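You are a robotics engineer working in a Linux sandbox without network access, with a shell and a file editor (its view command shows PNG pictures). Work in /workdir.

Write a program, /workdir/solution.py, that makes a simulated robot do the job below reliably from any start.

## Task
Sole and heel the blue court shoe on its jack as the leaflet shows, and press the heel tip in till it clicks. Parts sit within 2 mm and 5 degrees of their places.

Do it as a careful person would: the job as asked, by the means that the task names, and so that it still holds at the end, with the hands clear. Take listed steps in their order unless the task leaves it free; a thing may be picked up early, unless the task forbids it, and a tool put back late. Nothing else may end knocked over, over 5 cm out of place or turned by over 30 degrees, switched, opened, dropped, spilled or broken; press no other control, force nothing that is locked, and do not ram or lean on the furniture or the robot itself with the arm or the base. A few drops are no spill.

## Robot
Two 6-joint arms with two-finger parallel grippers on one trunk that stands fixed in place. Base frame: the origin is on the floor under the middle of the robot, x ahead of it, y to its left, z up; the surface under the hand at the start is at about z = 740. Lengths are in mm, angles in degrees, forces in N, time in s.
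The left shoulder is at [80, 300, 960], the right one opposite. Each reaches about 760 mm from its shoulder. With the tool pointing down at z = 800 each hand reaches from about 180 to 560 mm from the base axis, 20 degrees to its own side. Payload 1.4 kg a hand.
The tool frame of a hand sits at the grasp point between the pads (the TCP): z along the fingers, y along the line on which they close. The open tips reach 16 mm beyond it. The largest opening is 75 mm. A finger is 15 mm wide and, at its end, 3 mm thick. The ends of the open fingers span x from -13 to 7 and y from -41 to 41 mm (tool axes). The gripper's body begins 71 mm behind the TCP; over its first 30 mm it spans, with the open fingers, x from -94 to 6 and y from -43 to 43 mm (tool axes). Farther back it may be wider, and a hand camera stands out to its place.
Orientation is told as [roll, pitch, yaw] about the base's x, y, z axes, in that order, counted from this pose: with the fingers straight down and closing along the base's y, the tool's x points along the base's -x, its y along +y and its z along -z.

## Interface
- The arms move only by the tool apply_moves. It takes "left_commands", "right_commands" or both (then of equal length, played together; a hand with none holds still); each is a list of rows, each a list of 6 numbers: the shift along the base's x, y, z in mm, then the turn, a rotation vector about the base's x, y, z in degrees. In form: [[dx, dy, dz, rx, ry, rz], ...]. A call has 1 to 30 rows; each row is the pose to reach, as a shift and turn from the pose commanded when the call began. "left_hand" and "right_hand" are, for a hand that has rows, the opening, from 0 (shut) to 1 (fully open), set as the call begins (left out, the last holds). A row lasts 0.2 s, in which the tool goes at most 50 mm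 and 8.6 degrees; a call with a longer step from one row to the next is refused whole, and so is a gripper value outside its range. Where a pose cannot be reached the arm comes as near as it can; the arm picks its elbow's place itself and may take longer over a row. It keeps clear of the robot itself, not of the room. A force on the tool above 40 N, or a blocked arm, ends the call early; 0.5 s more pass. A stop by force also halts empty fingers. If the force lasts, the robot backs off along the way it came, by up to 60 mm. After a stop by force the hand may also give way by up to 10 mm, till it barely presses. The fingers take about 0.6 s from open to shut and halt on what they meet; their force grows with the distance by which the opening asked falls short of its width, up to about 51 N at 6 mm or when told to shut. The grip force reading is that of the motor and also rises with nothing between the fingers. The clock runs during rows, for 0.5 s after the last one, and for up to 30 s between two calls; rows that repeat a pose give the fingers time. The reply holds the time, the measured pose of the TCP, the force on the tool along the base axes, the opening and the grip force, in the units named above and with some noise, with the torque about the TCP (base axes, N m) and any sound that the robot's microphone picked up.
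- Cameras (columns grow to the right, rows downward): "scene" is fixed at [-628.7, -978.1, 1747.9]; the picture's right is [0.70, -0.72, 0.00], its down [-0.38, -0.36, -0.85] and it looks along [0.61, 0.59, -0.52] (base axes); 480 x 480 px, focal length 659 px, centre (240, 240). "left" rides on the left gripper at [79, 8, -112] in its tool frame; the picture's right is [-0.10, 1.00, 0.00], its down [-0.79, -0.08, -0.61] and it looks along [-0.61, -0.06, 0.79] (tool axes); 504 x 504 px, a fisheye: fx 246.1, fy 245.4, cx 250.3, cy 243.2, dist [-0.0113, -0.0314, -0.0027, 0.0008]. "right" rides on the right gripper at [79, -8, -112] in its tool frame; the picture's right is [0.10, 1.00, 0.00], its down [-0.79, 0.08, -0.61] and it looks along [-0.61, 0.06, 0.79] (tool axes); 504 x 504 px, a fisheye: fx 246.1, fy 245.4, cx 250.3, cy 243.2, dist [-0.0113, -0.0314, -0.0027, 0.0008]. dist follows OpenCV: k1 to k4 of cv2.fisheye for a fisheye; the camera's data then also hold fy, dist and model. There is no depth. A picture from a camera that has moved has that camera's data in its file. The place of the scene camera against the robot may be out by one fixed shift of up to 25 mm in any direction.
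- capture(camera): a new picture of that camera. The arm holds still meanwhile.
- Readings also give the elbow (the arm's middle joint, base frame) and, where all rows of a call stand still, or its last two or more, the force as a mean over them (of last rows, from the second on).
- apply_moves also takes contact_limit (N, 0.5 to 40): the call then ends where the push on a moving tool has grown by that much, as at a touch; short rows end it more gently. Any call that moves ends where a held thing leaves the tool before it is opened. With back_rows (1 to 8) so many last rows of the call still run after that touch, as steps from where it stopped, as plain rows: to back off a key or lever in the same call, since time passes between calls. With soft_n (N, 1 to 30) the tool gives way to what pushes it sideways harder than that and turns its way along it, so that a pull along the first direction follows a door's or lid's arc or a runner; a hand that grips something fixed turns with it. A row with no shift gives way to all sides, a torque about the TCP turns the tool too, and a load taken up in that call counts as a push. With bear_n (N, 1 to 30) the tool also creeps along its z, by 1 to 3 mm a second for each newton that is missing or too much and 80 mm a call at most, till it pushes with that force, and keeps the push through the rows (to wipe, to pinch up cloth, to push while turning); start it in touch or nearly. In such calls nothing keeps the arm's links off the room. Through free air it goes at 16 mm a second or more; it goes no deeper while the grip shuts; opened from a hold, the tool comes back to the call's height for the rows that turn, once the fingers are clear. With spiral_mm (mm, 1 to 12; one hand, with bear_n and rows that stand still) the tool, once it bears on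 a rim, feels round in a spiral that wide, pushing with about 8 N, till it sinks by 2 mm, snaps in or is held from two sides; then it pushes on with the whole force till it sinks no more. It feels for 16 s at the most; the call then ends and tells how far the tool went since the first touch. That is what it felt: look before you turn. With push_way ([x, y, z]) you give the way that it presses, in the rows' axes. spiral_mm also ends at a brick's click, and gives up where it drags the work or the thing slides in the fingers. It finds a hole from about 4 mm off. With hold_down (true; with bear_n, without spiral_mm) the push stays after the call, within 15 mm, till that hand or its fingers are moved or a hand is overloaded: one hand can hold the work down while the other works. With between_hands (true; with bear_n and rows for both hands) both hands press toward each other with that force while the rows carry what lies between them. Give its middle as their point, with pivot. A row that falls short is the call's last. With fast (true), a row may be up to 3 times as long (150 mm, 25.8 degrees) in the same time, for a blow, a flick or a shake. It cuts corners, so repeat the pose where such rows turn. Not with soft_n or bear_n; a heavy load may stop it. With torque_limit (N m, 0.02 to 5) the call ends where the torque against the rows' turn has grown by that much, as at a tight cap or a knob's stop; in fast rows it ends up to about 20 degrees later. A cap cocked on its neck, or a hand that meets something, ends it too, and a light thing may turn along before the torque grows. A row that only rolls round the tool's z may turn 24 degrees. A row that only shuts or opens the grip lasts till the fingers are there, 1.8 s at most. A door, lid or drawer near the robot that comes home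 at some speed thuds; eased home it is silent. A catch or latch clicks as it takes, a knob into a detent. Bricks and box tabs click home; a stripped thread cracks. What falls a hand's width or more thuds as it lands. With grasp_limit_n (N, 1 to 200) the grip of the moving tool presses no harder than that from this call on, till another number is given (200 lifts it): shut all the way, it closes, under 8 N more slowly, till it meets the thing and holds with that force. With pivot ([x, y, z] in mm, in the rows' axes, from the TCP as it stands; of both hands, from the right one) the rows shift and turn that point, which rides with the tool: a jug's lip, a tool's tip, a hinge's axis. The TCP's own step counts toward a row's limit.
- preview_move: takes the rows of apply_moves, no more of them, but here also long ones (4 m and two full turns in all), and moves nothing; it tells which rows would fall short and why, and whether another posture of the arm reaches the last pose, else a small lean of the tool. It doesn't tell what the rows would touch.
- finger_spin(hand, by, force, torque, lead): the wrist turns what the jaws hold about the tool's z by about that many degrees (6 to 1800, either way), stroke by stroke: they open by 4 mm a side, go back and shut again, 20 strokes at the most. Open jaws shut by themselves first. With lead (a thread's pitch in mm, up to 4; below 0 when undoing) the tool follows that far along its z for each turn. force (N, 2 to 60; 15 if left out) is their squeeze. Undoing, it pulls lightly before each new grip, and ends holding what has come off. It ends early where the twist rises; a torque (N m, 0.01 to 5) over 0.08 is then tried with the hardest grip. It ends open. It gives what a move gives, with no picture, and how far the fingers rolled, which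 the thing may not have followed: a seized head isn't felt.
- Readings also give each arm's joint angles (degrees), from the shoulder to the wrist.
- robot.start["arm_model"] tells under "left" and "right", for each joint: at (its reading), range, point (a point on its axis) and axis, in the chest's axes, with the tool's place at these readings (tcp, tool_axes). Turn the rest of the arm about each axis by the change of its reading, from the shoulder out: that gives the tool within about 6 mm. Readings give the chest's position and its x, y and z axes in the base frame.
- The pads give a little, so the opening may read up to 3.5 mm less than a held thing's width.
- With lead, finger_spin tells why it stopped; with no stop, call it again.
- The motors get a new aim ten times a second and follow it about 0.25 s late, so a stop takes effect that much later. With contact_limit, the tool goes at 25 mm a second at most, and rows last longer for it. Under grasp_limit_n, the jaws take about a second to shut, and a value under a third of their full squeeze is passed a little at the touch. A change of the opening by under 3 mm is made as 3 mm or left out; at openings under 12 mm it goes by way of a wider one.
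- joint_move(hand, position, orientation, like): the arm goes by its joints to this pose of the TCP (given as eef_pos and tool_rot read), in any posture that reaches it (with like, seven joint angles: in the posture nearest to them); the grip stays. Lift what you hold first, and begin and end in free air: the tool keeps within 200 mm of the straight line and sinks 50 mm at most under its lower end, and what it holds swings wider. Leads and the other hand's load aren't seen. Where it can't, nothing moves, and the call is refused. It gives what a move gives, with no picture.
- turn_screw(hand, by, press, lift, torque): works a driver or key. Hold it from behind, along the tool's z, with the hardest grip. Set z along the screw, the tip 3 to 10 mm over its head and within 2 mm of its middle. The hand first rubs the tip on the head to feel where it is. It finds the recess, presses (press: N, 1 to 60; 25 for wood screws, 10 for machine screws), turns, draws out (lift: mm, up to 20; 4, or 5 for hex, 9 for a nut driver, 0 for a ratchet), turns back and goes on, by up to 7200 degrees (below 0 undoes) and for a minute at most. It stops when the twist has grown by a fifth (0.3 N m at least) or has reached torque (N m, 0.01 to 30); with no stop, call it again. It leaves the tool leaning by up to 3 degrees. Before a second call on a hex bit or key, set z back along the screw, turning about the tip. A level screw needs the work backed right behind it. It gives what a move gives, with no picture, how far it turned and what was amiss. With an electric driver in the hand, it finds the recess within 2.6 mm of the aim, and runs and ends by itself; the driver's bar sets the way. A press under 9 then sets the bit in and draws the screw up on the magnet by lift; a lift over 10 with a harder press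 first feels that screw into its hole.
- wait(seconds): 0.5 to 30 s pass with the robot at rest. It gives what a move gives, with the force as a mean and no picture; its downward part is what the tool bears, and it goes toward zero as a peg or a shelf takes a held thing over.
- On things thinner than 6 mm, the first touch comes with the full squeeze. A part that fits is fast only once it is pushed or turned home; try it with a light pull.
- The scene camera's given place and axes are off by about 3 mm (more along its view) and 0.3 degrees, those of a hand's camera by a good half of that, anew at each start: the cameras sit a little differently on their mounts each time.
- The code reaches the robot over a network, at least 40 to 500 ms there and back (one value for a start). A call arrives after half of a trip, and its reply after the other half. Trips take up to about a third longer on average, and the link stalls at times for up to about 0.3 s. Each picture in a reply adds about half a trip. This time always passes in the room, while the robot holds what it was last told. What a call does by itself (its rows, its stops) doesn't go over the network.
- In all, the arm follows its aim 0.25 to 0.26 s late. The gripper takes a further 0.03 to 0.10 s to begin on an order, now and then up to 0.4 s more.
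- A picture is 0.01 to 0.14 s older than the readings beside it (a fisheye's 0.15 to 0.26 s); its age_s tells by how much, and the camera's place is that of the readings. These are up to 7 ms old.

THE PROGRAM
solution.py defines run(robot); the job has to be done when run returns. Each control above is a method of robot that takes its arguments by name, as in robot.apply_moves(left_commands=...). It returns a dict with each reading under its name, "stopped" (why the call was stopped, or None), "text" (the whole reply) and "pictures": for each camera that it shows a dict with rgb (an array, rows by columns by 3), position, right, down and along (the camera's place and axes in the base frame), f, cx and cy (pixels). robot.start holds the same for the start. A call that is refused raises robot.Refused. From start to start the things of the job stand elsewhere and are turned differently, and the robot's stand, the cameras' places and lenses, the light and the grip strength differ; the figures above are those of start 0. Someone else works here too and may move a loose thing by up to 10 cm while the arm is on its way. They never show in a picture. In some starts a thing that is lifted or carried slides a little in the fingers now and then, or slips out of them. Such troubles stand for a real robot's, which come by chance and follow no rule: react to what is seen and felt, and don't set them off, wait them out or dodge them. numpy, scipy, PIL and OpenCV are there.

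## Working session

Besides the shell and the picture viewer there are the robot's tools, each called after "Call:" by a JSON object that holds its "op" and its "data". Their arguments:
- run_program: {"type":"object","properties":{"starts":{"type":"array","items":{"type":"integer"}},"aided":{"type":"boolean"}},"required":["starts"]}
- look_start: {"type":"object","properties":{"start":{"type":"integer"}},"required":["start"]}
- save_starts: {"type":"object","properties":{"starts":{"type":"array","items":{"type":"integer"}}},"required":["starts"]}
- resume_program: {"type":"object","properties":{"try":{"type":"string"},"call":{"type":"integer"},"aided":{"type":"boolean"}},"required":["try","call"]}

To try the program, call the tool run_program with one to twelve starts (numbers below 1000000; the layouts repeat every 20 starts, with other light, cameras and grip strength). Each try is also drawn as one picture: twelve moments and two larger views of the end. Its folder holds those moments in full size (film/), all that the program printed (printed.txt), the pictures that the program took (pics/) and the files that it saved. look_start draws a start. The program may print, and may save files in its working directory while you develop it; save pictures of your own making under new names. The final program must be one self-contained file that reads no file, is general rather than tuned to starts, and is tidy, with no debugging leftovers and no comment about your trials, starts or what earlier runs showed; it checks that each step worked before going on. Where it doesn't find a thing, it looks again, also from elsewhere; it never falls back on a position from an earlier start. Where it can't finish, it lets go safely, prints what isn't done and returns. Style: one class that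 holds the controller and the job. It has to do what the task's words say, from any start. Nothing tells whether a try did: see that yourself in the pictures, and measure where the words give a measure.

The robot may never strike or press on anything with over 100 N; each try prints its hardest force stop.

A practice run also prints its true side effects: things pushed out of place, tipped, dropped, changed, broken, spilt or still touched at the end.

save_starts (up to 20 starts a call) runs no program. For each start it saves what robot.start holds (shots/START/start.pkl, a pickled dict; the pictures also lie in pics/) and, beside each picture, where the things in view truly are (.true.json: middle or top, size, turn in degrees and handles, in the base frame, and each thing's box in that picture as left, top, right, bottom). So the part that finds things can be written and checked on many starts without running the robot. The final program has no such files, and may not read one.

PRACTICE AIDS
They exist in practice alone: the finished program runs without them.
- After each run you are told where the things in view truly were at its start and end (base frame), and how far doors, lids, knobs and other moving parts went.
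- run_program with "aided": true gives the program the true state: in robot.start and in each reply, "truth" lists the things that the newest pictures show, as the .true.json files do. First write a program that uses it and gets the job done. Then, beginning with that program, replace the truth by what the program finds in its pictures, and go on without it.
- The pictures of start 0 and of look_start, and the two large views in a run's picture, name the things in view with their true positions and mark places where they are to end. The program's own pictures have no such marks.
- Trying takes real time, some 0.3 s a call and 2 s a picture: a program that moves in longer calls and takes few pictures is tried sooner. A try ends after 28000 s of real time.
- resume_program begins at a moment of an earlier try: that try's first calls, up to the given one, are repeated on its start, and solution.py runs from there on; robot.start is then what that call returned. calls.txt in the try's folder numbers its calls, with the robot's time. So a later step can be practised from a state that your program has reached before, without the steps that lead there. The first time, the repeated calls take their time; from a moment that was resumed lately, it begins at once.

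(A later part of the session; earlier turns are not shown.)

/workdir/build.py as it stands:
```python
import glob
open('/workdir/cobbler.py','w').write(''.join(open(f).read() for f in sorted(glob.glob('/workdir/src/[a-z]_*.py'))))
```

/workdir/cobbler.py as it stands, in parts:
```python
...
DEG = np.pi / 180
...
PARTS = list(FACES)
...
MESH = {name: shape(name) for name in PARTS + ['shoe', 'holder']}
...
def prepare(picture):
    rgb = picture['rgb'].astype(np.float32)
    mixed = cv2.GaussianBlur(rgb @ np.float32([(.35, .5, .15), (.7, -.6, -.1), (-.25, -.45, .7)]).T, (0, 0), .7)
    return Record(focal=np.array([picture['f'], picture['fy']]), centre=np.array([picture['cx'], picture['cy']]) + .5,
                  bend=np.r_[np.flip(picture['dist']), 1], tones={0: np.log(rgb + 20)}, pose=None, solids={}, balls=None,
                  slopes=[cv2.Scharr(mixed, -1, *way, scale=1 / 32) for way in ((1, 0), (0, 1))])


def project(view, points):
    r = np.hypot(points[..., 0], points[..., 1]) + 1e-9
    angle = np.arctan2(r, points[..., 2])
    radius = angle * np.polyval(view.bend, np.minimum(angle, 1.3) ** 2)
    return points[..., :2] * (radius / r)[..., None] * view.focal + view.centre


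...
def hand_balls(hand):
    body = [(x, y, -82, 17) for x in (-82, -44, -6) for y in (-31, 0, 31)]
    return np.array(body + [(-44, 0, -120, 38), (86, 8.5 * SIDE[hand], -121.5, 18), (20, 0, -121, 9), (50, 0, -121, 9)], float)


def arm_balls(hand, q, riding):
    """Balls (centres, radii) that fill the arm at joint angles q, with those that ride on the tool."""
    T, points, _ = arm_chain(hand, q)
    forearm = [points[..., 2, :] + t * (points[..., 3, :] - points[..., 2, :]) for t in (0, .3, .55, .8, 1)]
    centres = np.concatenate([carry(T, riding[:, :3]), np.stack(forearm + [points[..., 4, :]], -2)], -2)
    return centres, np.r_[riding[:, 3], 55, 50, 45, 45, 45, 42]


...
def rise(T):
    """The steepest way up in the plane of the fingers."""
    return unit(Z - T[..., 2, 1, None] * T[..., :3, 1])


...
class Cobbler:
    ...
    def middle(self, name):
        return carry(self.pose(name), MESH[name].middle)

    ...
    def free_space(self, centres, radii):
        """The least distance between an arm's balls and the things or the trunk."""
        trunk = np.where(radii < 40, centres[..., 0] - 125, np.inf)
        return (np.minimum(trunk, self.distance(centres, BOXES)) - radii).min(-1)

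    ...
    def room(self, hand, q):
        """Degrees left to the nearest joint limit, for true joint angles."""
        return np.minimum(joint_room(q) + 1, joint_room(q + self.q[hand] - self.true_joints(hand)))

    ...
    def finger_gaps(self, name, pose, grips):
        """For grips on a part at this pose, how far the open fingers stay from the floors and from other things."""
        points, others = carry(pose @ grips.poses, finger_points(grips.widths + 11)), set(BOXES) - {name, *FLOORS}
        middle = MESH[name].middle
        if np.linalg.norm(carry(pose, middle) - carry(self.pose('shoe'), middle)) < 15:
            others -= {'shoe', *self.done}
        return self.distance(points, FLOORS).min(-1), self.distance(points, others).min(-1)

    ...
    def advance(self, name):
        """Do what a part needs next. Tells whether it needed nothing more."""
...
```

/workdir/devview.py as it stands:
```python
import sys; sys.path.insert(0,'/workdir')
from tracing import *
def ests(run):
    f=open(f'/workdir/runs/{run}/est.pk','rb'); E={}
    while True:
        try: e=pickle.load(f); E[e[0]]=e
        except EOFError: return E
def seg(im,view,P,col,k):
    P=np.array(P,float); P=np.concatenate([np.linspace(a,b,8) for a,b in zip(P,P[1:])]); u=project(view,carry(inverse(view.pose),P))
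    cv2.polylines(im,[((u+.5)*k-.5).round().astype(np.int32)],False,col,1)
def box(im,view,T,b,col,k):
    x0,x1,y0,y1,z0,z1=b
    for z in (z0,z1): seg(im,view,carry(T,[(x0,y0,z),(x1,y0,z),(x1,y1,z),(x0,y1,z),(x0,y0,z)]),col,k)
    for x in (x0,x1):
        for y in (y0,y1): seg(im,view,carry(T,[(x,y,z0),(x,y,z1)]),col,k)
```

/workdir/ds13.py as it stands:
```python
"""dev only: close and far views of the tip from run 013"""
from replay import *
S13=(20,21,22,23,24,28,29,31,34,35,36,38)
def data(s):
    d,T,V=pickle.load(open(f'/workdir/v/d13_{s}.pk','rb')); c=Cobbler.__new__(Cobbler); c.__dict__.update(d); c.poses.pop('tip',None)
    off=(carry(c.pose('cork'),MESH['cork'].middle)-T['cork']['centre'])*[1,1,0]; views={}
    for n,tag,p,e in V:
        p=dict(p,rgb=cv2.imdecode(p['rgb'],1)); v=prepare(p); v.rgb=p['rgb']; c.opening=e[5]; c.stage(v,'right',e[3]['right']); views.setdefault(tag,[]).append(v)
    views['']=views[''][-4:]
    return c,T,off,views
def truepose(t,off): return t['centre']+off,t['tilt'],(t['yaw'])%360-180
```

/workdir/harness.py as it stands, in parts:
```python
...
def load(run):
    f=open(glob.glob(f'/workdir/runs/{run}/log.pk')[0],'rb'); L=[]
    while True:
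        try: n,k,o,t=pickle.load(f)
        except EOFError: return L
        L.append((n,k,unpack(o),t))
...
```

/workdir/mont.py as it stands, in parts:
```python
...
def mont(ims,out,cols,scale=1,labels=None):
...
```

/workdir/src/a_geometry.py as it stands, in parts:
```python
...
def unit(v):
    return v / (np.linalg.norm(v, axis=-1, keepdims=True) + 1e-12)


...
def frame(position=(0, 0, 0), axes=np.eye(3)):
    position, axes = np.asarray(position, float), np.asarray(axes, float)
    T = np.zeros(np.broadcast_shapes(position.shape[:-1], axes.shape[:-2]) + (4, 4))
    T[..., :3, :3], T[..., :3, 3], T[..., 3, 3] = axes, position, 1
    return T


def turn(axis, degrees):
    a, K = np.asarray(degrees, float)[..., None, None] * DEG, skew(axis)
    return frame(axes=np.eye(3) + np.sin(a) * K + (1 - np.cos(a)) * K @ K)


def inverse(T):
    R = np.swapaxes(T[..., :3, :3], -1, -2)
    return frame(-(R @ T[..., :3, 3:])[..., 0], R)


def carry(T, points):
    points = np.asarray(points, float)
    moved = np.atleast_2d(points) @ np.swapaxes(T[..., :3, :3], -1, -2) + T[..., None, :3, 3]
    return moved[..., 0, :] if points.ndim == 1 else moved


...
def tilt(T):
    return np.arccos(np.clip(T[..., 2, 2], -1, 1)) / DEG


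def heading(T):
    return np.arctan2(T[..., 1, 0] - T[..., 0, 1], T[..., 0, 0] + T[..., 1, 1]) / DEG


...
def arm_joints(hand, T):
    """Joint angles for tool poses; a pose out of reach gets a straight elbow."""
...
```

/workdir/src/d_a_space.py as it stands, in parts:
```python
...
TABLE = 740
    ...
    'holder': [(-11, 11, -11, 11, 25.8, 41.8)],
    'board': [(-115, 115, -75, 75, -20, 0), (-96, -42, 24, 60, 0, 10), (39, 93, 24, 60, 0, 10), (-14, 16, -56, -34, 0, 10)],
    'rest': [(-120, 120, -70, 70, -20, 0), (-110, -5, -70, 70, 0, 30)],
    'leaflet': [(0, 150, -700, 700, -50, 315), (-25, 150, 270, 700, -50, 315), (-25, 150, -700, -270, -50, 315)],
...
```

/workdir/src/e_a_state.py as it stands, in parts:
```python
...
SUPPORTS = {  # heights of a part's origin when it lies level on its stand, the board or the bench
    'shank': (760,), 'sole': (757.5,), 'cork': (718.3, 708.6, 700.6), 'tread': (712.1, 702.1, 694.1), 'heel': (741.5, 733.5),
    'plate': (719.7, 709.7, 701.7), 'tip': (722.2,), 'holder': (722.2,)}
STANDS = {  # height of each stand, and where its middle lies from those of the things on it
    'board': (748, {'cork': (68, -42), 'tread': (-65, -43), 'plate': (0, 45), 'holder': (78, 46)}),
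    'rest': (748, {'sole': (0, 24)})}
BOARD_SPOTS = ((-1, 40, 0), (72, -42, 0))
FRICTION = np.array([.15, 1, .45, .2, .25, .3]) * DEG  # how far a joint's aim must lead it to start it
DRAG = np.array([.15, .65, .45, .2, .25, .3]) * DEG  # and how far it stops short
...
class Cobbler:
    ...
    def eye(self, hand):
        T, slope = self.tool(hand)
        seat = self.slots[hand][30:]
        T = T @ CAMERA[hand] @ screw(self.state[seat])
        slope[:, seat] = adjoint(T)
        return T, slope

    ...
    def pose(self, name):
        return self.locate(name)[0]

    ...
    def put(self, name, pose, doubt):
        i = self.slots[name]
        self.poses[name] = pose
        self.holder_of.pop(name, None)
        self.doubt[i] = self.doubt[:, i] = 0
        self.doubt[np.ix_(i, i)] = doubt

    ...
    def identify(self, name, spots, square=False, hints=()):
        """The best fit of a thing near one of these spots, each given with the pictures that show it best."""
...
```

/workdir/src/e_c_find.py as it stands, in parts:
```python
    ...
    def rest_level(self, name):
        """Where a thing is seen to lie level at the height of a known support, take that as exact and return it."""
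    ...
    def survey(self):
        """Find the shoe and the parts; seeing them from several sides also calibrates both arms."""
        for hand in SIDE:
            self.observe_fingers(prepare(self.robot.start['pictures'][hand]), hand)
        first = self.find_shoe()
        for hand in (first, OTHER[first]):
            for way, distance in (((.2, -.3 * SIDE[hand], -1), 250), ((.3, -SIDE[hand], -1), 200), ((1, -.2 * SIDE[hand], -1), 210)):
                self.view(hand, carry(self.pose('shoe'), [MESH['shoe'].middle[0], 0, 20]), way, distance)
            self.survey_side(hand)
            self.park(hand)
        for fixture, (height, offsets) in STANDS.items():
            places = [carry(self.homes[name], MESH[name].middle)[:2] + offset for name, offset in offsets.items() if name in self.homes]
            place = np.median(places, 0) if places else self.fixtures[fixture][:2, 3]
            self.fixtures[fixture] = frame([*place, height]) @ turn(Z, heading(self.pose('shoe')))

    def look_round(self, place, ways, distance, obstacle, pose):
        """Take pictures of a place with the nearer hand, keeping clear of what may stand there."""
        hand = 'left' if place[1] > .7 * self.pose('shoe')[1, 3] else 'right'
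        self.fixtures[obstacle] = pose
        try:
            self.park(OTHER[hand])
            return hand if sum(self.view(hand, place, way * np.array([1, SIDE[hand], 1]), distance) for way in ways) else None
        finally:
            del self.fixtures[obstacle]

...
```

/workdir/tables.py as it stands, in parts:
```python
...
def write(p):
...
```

```bash
cd /workdir && python3 - <<'E'
p='src/e_a_state.py'; s=open(p).read()
a=s.index('STANDS = '); b=s.index('FRICTION = ')
s=s[:a]+'''STANDS = {  # where the middle of each stand lies from those of the things on it
    'board': {'cork': (68, -40, 0), 'tread': (-62, -39, 0), 'plate': (1, 48, 0), 'holder': (78, 48, 0)},
    'rest': {'sole': (0, 24, 0), 'shank': (-40, -55, 0)}}
BOARD_SPOTS = ((-3, 40, 0), (74, -44, 0))
'''+s[b:]
open(p,'w').write(s)
p='src/e_c_find.py'; s=open(p).read()
a=s.index('        for fixture, (height, offsets)'); b=s.index('    def look_round')
s=s[:a]+'''        self.place_stands()

    def place_stands(self):
        for stand, offsets in STANDS.items():
            places = [np.r_[carry(T, MESH[name].middle + offsets[name])[:2], heading(T)] for name, T in self.homes.items() if name in offsets]
            x, y, angle = np.median(places, 0) if places else (*self.fixtures[stand][:2, 3], 0)
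            self.fixtures[stand] = frame([x, y, TABLE + 8]) @ turn(Z, angle)

'''+s[b:]
open(p,'w').write(s)
p='src/d_a_space.py'; s=open(p).read()
s=s.replace("(-115, 115, -75, 75, -20, 0), (-96, -42, 24, 60, 0, 10), (39, 93, 24, 60, 0, 10), (-14, 16, -56, -34, 0, 10)","(-120, 120, -78, 78, -20, 0), (-95, -41, 22, 58, 0, 10), (35, 89, 22, 58, 0, 10), (-15, 13, -59, -37, 0, 10)").replace("-70, 70, 0, 30)","-70, 70, 0, 48)")
open(p,'w').write(s)
E
python3 build.py; cat > devplan.py <<'E'
"""dev only: dry run of the planner on the states of run 013"""
import sys; sys.path.insert(0,'/workdir')
from ds13 import *
def g(T): return 'z%s y%s'%(T[:3,2].round(1),T[:3,1].round(1))
class Dry(Cobbler):
    def park(s,h): pass
    def inspect(s,*a): pass
    def travel(s,h,T,o=None): s.log.append('meet@%s'%T[:3,3].round())
    def pick(s,n,h,grip,w):
        s.poses[n]=inverse(grip); s.holder_of[n]=h; s.width=w-1.5; s.opening[h]=w; s.log.append('%s x%.0f lean%.0f%s'%(h[0],carry(grip,13*Z)[0],np.arccos(-grip[2,2])/DEG,'X' if abs(grip[0,1])>.7 else ''))
    def fit(s,n,base,seat): s.log.append(base); s.poses[n]=s.pose(base)@seat; s.opening[s.holder_of.pop(n)]=75; s.clicked=base=='shoe'
    def set_down(s,n,T): s.log.append('down%s'%carry(inverse(s.pose('shoe'))@T,MESH[n].middle)[:2].round()); s.poses[n]=T; s.opening[s.holder_of.pop(n)]=75
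    def put_aside(s,n): raise RuntimeError('aside')
def load_dry(s,shift=(0,0,0)):
    c,T,off,V=data(s); c.__class__=Dry; c.homes={}; c.clicked=False; c.done=[]
    p=f'/workdir/v/tip{s}.pk'
    if not os.path.exists(p): pickle.dump(c.identify('tip',[(truepose(T['tip'],off)[0],V['tip'][:4])]).pose,open(p,'wb'))
    c.put('tip',pickle.load(open(p,'rb')),np.eye(6)*1e-4)
    for k in SUPPORTS:
        if k in c.poses and c.rest_level(k)==SUPPORTS[k][0]: c.homes[k]=c.pose(k)
    c.place_stands()
    for D in (c.poses,c.homes,c.fixtures):
        for k in D: D[k]=frame(shift)@D[k]
    return c
def chain(c,n):
    c.log=[]; t=time.process_time()
    try:
        for _ in range(7):
            if c.advance(n): break
    except RuntimeError as e: c.log.append('FAIL'); c.holder_of={}; c.poses[n]=c.pose('shoe')
    c.done.append(n); return n+': '+','.join(c.log[:-1] if c.log[-1]=='shoe' else c.log)+(' %.0fs'%(time.process_time()-t))*int(time.process_time()-t>5)
if __name__=='__main__':
    for s in map(int,sys.argv[1:]):
        c=load_dry(s); print(s%20,(c.pose('shoe')[:2,3]-[90.7,0]).round(),' | '.join(chain(c,n) if n in c.poses else n+' ?' for n in PARTS),flush=True)
E
python3 devplan.py 20 21 22 23 24 28 > /tmp/a.txt 2>&1 & python3 devplan.py 29 31 34 35 36 38 > /tmp/b.txt 2>&1; wait; cat /tmp/a.txt /tmp/b.txt
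```

```text
0 [418. -30.] shank: l x-23 lean30 | cork: r x-149 lean5 | sole: r x-64 lean23 | tread: r x-154 lean5 | heel: r x-5 lean25 | plate: r x-5 lean25 | tip: r x-1 lean175X,meet@[358.  48. 953.],l x-9 lean50,holder,r x-5 lean25
1 [377. -33.] shank: l x-23 lean20 | cork: r x-149 lean5 | sole: r x-64 lean13 | tread: r x-154 lean5 | heel: r x-5 lean20 | plate: r x-6 lean15 | tip: FAIL
2 [471.  73.] shank: l x-23 lean25 | cork: l x-149 lean5 | sole: l x-64 lean18 | tread: r x-152 lean25 | heel: FAIL | plate: l x-5 lean35 | tip: r x-1 lean10X,holder,l x-5 lean30
3 [418. -68.] shank: r x-67 lean28 | cork: r x-149 lean5 | sole: r x-64 lean13 | tread: r x-154 lean5 | heel: r x-5 lean20 | plate: r x-5 lean20 | tip: r x-5 lean20
4 [535.  76.] shank: l x-67 lean33 | cork: l x-147 lean20 | sole: l x-64 lean33 | tread: r x-152 lean40 | heel: r x-1 lean20X,down[ -97. -119.],l x-5 lean40 | plate: r x-6 lean15,down[ -97. -119.],l x-5 lean40 | tip: r x-8 lean0,holder,l x-5 lean45
8 [439. -35.] shank: l x-23 lean30 | cork: r x-149 lean5 | sole: l x-64 lean28 | tread: r x-154 lean5 | heel: r x-5 lean30 | plate: r x-5 lean25 | tip: r x-1 lean165X,meet@[407. -36. 991.],l x-5 lean40
9 [432. 121.] shank: l x-24 lean15 | cork: l x-149 lean5 | sole: l x-64 lean13 | tread: l x-152 lean20 | heel: l x-1 lean40X | plate: l x-5 lean20 | tip: l x-1 lean30X
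11 [481.  16.] shank: l x-23 lean30 | cork: r x-148 lean15 | sole: l x-64 lean28 | tread: r x-153 lean15 | heel: r x-7 lean5,down[-107. -113.],l x-5 lean40 | plate: r x-5 lean40 | tip: r x-1 lean65X
14 [422. 125.] shank: l x-25 lean10 | cork: l x-150 lean0 | sole: l x-64 lean8 | tread: l x-153 lean15 | heel: l x-5 lean35 | plate: l x-6 lean15 | tip: l x-6 lean15
15 [491. 114.] shank: l x-23 lean25 | cork: l x-149 lean10 | sole: l x-64 lean18 | tread: l x-152 lean25 | heel: l x-5 lean40 | plate: l x-5 lean30 | tip: r x-7 lean5,holder,l x-5 lean30
16 [418.  16.] shank: l x-23 lean20 | cork: r x-149 lean10 | sole: l x-64 lean18 | tread: r x-154 lean10 | heel: r x-5 lean35 | plate: r x-5 lean30 | tip: r x-9 lean25,holder,l x-5 lean25
18 [525. -25.] shank: FAIL | cork: r x-147 lean20 | sole: FAIL | tread: r x-152 lean25 | heel: FAIL | plate: r x-5 lean45 | tip: r x-8 lean15,holder,r x-5 lean45
```

```bash
cd /workdir && cat > /tmp/t6.py <<'E'
import sys; sys.path.insert(0,'/workdir')
from devplan import *
def diag(c,name,pose,lift,tag):
    G=HOLDS[name]
    for hand in SIDE:
        T=pose@G.poses; q=arm_joints(hand,np.array([T,frame(lift*rise(T))@T])); room=c.room(hand,q).min(0)
        body=c.free_space(*arm_balls(hand,q,hand_balls(hand))).min(0); fl,ot=c.finger_gaps(name,pose,G)
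        m=np.min([room-2.5,(body-5)/2,(ot-.5),fl-2+GRIPS[name][0],(rise(T)[:,2]-.6)*50,-T[:,2,2]*50],0); K=np.argsort(-m)[:3]
        print(tag,name,hand,(m>0).sum(),' ; '.join('x%.0f l%.0f%s r%.0f(j%d) b%.0f f%.1f o%.1f'%(carry(G.poses[k],13*Z)[0],np.arccos(-G.poses[k][2,2])/DEG,'X'*int(abs(G.poses[k][0,1])>.7),room[k],np.minimum(q[:,k]-JOINT_LOW,JOINT_HIGH-q[:,k]).min(0).argmin()+1,body[k],fl[k],ot[k]) for k in K))
if __name__=='__main__':
  for s,names in ((38,('shank','sole','heel')),(22,('heel',)),(21,('tip',))):
    c=load_dry(s); print(s,c.pose('shoe')[:3,3])
    for n in PARTS:
        if n in names:
            print('  at',c.middle(n),tilt(c.pose(n)),heading(c.pose(n))); diag(c,n,c.pose(n),45,' pick'); diag(c,n,c.pose('shoe'),GUIDES[n][1][0]+25,' fit ')
        c.poses[n]=c.pose('shoe'); c.done.append(n)
E
python3 /tmp/t6.py
```

```text
38 [615.78 -24.83 843.97]
  at [553.69 204.65 779.15] 0.03832262066600607 1.7335584063977032
 pick shank left 21 x-67 l13 r29(j3) b61 f19.2 o24.8 ; x-52 l18 r32(j3) b56 f19.3 o27.4 ; x-52 l23 r43(j3) b48 f19.1 o27.2
 pick shank right 0 x-59 l68 r-13(j3) b-14 f-8.0 o2.7 ; x-26 l10 r-15(j3) b-30 f10.0 o11.9 ; x-23 l20 r-15(j3) b20 f10.0 o29.0
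 fit  shank left 0 x-67 l43 r11(j3) b3 f113.4 o108.1 ; x-67 l48 r24(j3) b-6 f113.4 o107.8 ; x-66 l53 r34(j3) b-6 f113.2 o107.4
 fit  shank right 4 x-67 l33 r18(j3) b27 f113.4 o108.5 ; x-52 l33 r15(j3) b20 f110.7 o102.8 ; x-67 l38 r31(j3) b14 f113.4 o108.3
  at [516.56 125.05 781.56] 0.0790107296674026 1.7296900717771282
 pick sole left 14 x-64 l23 r36(j3) b48 f17.1 o38.4 ; x-64 l18 r25(j3) b49 f19.1 o38.8 ; x-50 l23 r28(j3) b42 f16.9 o39.2
 pick sole right 0 x-64 l13 r-15(j3) b-14 f21.1 o39.6 ; x-64 l8 r-15(j3) b-23 f23.1 o41.3 ; x-64 l23 r-15(j3) b6 f17.1 o38.4
 fit  sole left 0 x-65 l3 r-17(j3) b21 f101.4 o102.8 ; x-64 l3 r-17(j3) b21 f101.4 o102.9 ; x-64 l8 r-17(j3) b23 f101.4 o102.6
 fit  sole right 4 x-64 l33 r16(j3) b28 f101.3 o101.8 ; x-50 l33 r13(j3) b20 f102.6 o95.8 ; x-64 l38 r30(j3) b15 f101.2 o101.6
  at [ 603.57 -289.49  755.94] 0.006908112028479175 -114.16197164556185
 pick heel left 0 x-16 l40 r-17(j3) b-24 f22.8 o13.3 ; x-13 l35 r-17(j3) b-26 f22.8 o14.2 ; x-12 l30 r-17(j3) b-22 f22.8 o14.8
 pick heel right 20 x-1 l25X r30(j3) b48 f22.8 o32.2 ; x-1 l30X r41(j3) b58 f22.8 o32.3 ; x-1 l35X r49(j3) b51 f22.8 o32.7
 fit  heel left 3 x-1 l80X r8(j3) b50 f110.0 o68.1 ; x-1 l85X r7(j5) b40 f107.0 o64.9 ; x-1 l90X r6(j5) b27 f102.3 o61.3
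 fit  heel right 1 x-1 l80X r5(j5) b51 f128.2 o70.1 ; x-1 l85X r2(j5) b36 f122.7 o66.7 ; x-1 l90X r1(j5) b23 f116.4 o63.0
22 [561.45  73.23 843.98]
  at [ 567.   -196.56  755.89] 0.013493485739391646 -172.11520477631066
 pick heel left 0 x-1 l70X r-7(j3) b-25 f22.8 o1.0 ; x-26 l45 r-18(j3) b6 f18.6 o-16.9 ; x-13 l35 r-18(j3) b24 f18.7 o-9.4
 pick heel right 0 x-1 l5X r1(j3) b15 f22.8 o-0.6 ; x-9 l60 r41(j4) b4 f18.8 o-3.0 ; x-9 l55 r49(j3) b18 f18.9 o-3.4
 fit  heel left 10 x-1 l65X r17(j5) b67 f128.8 o71.0 ; x-5 l35 r27(j3) b28 f133.3 o97.9 ; x-5 l30 r12(j3) b40 f133.3 o97.4
 fit  heel right 5 x-1 l70X r18(j3) b55 f133.3 o65.9 ; x-1 l75X r19(j5) b48 f133.3 o62.7 ; x-1 l80X r16(j5) b41 f130.3 o59.4
21 [467.33 -32.99 844.01]
  at [ 245.69 -244.48  754.11] 58.10861424989646 150.54730133822255
 pick tip left 0 x-1 l80X r30(j1) b-5 f-5.2 o20.7 ; x-1 l85X r32(j1) b-9 f-7.7 o21.0 ; x-1 l75X r28(j1) b-13 f-4.4 o20.7
 pick tip right 0 x4 l90 r28(j4) b10 f-8.1 o9.4 ; x-3 l100 r17(j4) b-5 f-6.9 o10.1 ; x3 l95 r23(j4) b0 f-9.6 o9.7
 fit  tip left 18 x-5 l30 r23(j3) b55 f145.0 o105.8 ; x-1 l50X r39(j5) b73 f145.8 o83.0 ; x-1 l65X r25(j5) b68 f135.7 o78.3
 fit  tip right 22 x-5 l30 r37(j4) b55 f145.0 o105.8 ; x-5 l25 r29(j4) b67 f144.5 o105.6 ; x-1 l30X r23(j4) b79 f145.7 o83.0
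```

```bash
cd /workdir && cat > /tmp/t7.py <<'E'
import sys; sys.path.insert(0,'/workdir')
from devplan import *
from devview import box,seg
ims=[]
def show(s,tag,i,name,size,fx):
    c=load_dry(s); V=data(s)[3]; v=V[tag][i]; k=4
    im=cv2.resize((255*(v.rgb/255.)**.55).astype(np.uint8),None,fx=k,fy=k,interpolation=cv2.INTER_CUBIC)
    for f in fx:
        for b in BOXES[f]: box(im,v,c.fixtures[f],b,(255,0,0) if f=='board' else (0,255,0),k)
    u=project(v,carry(inverse(v.pose),c.middle(name)))*k
    ims.append(cv2.resize(cv2.getRectSubPix(im,(size*k,size*k),tuple(map(float,u)))[::-1,::-1].copy(),(420,420),interpolation=cv2.INTER_AREA)); return c
c=show(21,'tip',0,'tip',130,['board']); print(c.pose('tip'),c.fixtures['board'][:3,3]); show(21,'tip',2,'tip',130,['board']); show(21,'tip',3,'tip',130,['board'])
c=show(22,'',0,'heel',330,['leaflet']); show(22,'',2,'heel',330,['leaflet']); c=show(22,'tip',0,'tip',130,['board']); print(c.pose('tip'))
mont(ims,'v/a.png',3)
print(pickle.load(open('shots/0/start.pkl','rb'))['arm_model']['right'])
E
python3 /tmp/t7.py | cut -c1-900
```

```text
[[  -0.45   -0.28   -0.85  278.73]
 [   0.48   -0.88    0.03 -245.5 ]
 [  -0.76   -0.39    0.53  732.92]
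 [   0.      0.      0.      1.  ]] [ 363.29 -216.6   748.  ]
[[  -0.19    0.7    -0.69  348.91]
 [  -0.96   -0.28   -0.02 -111.75]
 [  -0.21    0.66    0.73  718.01]
 [   0.      0.      0.      1.  ]]
{'at': [-0.16, 26.77, 0.0, 93.41, 60.23, 89.5, -0.22], 'range': [[-148.0, 173.0], [-88.0, 118.0], [0.0, 0.0], [2.0, 175.0], [-88.0, 88.0], [2.0, 178.0], [-118.0, 118.0]], 'point': [[60.0, -300.0, -40.9], [80.0, -300.0, 0.0], [80.0, -300.0, 0.0], [198.9, -300.4, 235.7], [440.9, -301.0, 164.4], [479.8, -301.2, 90.2], [440.1, -300.8, 55.1]], 'axis': [[0.0, 0.0, 1.0], [0.0028, 1.0, 0.0], [0.0, 0.0, 0.0], [0.0028, 1.0, 0.0], [0.0028, 1.0, 0.0], [-1.0, 0.0028, 0.007], [-0.007, 0.0088, -0.9999]], 'slides': [False, False, False, False, False, False, False], 'tcp': [395.2, -299.6, -75.5], 'tool_axes': [[-1.0, -0.0011, 0.007], [-0.001, 1.0, 0.0088], [-0.007, 0.0088, -0.9999]]}
```

View /workdir/v/a.png

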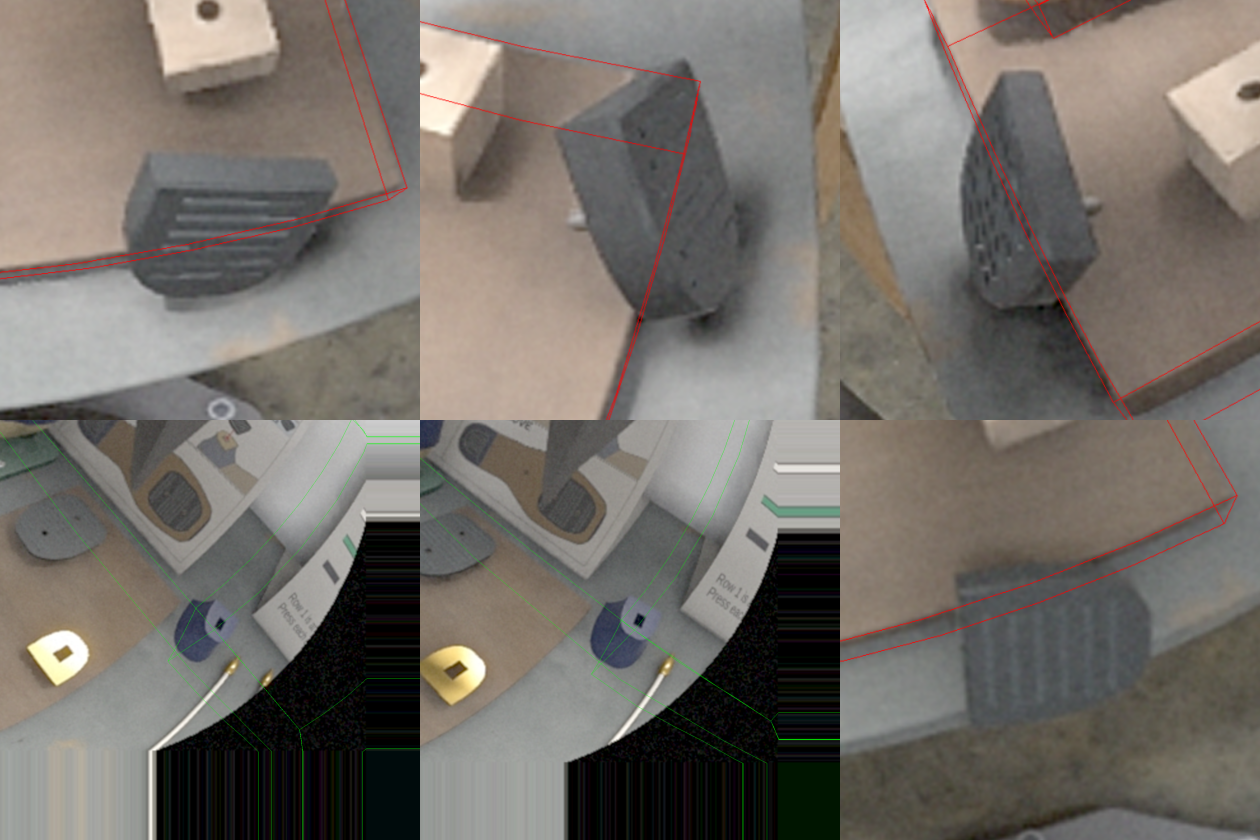

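```bash
cd /workdir && cat > /tmp/t8.py <<'E'
import sys; sys.path.insert(0,'/workdir')
from devview import *
import json
T={}
for s in (3,4):
  for k in ('scene','left','right'):
    for t in json.load(open(f'shots/{s}/pics/000_{k}.true.json'))['things']:
        if s==3: T[t['name']]=t
print([(n,[round(x) for x in np.array(t['centre'])-[515.7,-79,0]],t.get('size')) for n,t in T.items() if 'centre' in t and not any(w in n for w in('heel','cork','sole','shank','tread'))])
ims=[]
for run in ('013_start21','013_start22'):
    E=ests(run); L=load(run)
    def crop(n,boxes):
        e=E[n]; p=L[n][2]['pictures'][e[1]]; v=prepare(p); v.pose=e[2]; k=1.25
        im=cv2.resize((255*(p['rgb']/255.)**.55).astype(np.uint8),None,fx=k,fy=k)
        for T_,b,col in boxes(e): box(im,v,T_,b,col,k)
        ims.append(im[:400][::-1,::-1].copy())
    if run.endswith('21'):
        N=sorted(E,key=lambda n:E[n][2][0,2]+E[n][2][2,3]/500)
        for n in (N[0],N[2]): crop(n,lambda e:[(np.eye(4),(0,110,-400,-100,860,900),(255,0,0))])
    else:
        for h,s in (('right',-1),('left',1)):
            n=max((n for n in E if E[n][1]==h and 'shoe' in E[n][3]),key=lambda n:unit(carry(E[n][3]['shoe'],[60,350*s,-50])-E[n][2][:3,3])@E[n][2][:3,2]-E[n][2][:3,1]@unit(carry(E[n][3]['shoe'],[60,350*s,-50])-E[n][2][:3,3]))
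            crop(n,lambda e:[(e[3]['shoe']@frame([31,0,-104])@turn(Y,31),(0,0,*sorted((320*s,500*s)),0,250),(0,255,0))])
mont(ims,'v/a.png',2)
E
python3 /tmp/t8.py
```

```text
[('tagged party shoe', [-126, 429, 760], [167.0, 60.0, 40.0]), ('parts board', [-109, -142, 752], [156.0, 240.0, 24.0]), ('white strap end', [-169, -325, 746], [12.0, 12.0, 26.0]), ('white strap', [-81, -326, 744], None), ('black strap', [-81, -385, 743], None), ('pink shoe box right lid wing', [-117, 543, 741], None), ('black strap end', [-192, -385, 746], [12.0, 12.0, 26.0]), ('pink shoe box right back ear', [-219, 528, 741], None)]
```

View /workdir/v/a.png

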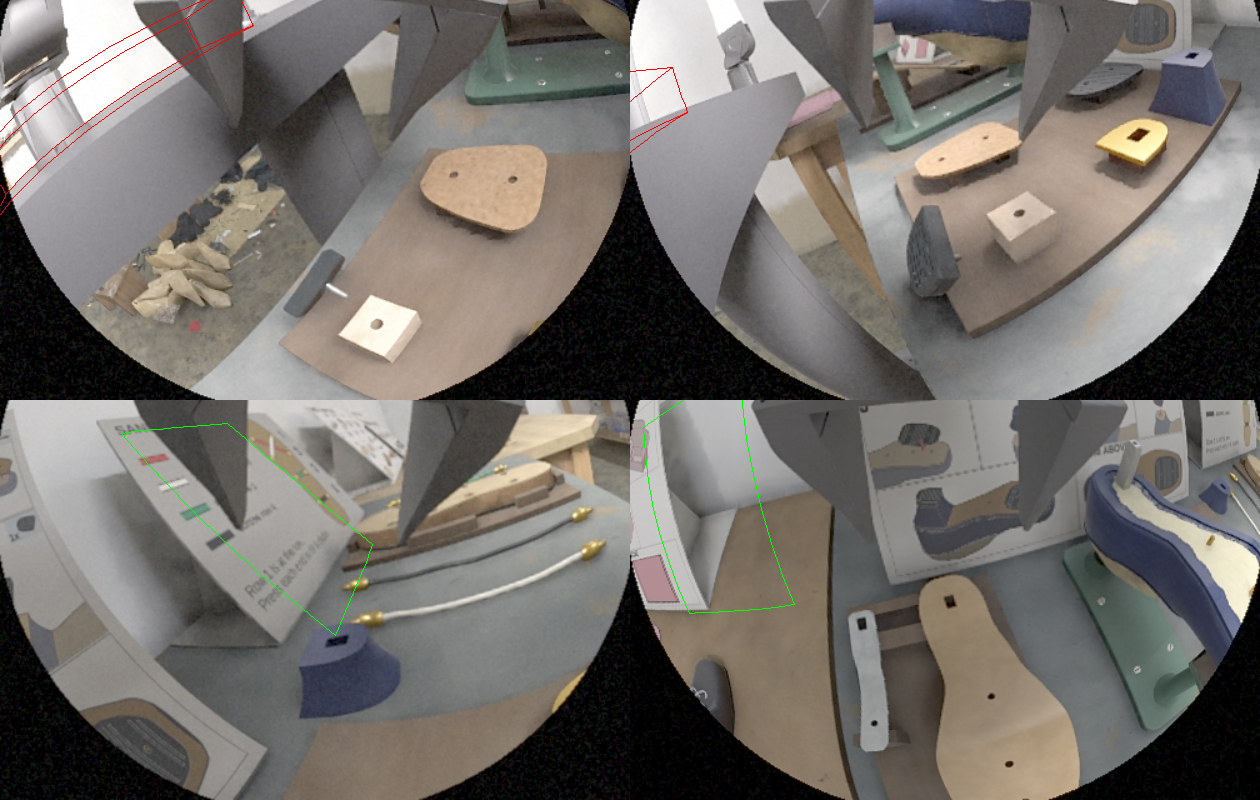

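```bash
cd /workdir; wc src/*; cat build.py
```

```text
      0       0       0 src/__pycache__
    141     805    5101 src/a_geometry.py
     68     799    5844 src/b_a_tables.py
    135     977    6987 src/b_b_shapes.py
    282    2198   16038 src/c_vision.py
     76     602    3987 src/d_a_space.py
     48     436    2788 src/d_b_grips.py
    233    1688   13575 src/e_a_state.py
    214    1502   12341 src/e_b_motion.py
    123     803    7052 src/e_c_find.py
     93     832    6611 src/e_d_plan.py
    270    1331   12495 src/e_e_job.py
   1683   11973   92819 total
import glob
open('/workdir/cobbler.py','w').write(''.join(open(f).read() for f in sorted(glob.glob('/workdir/src/[a-z]_*.py'))))wc: src/__pycache__: Is a directory
```

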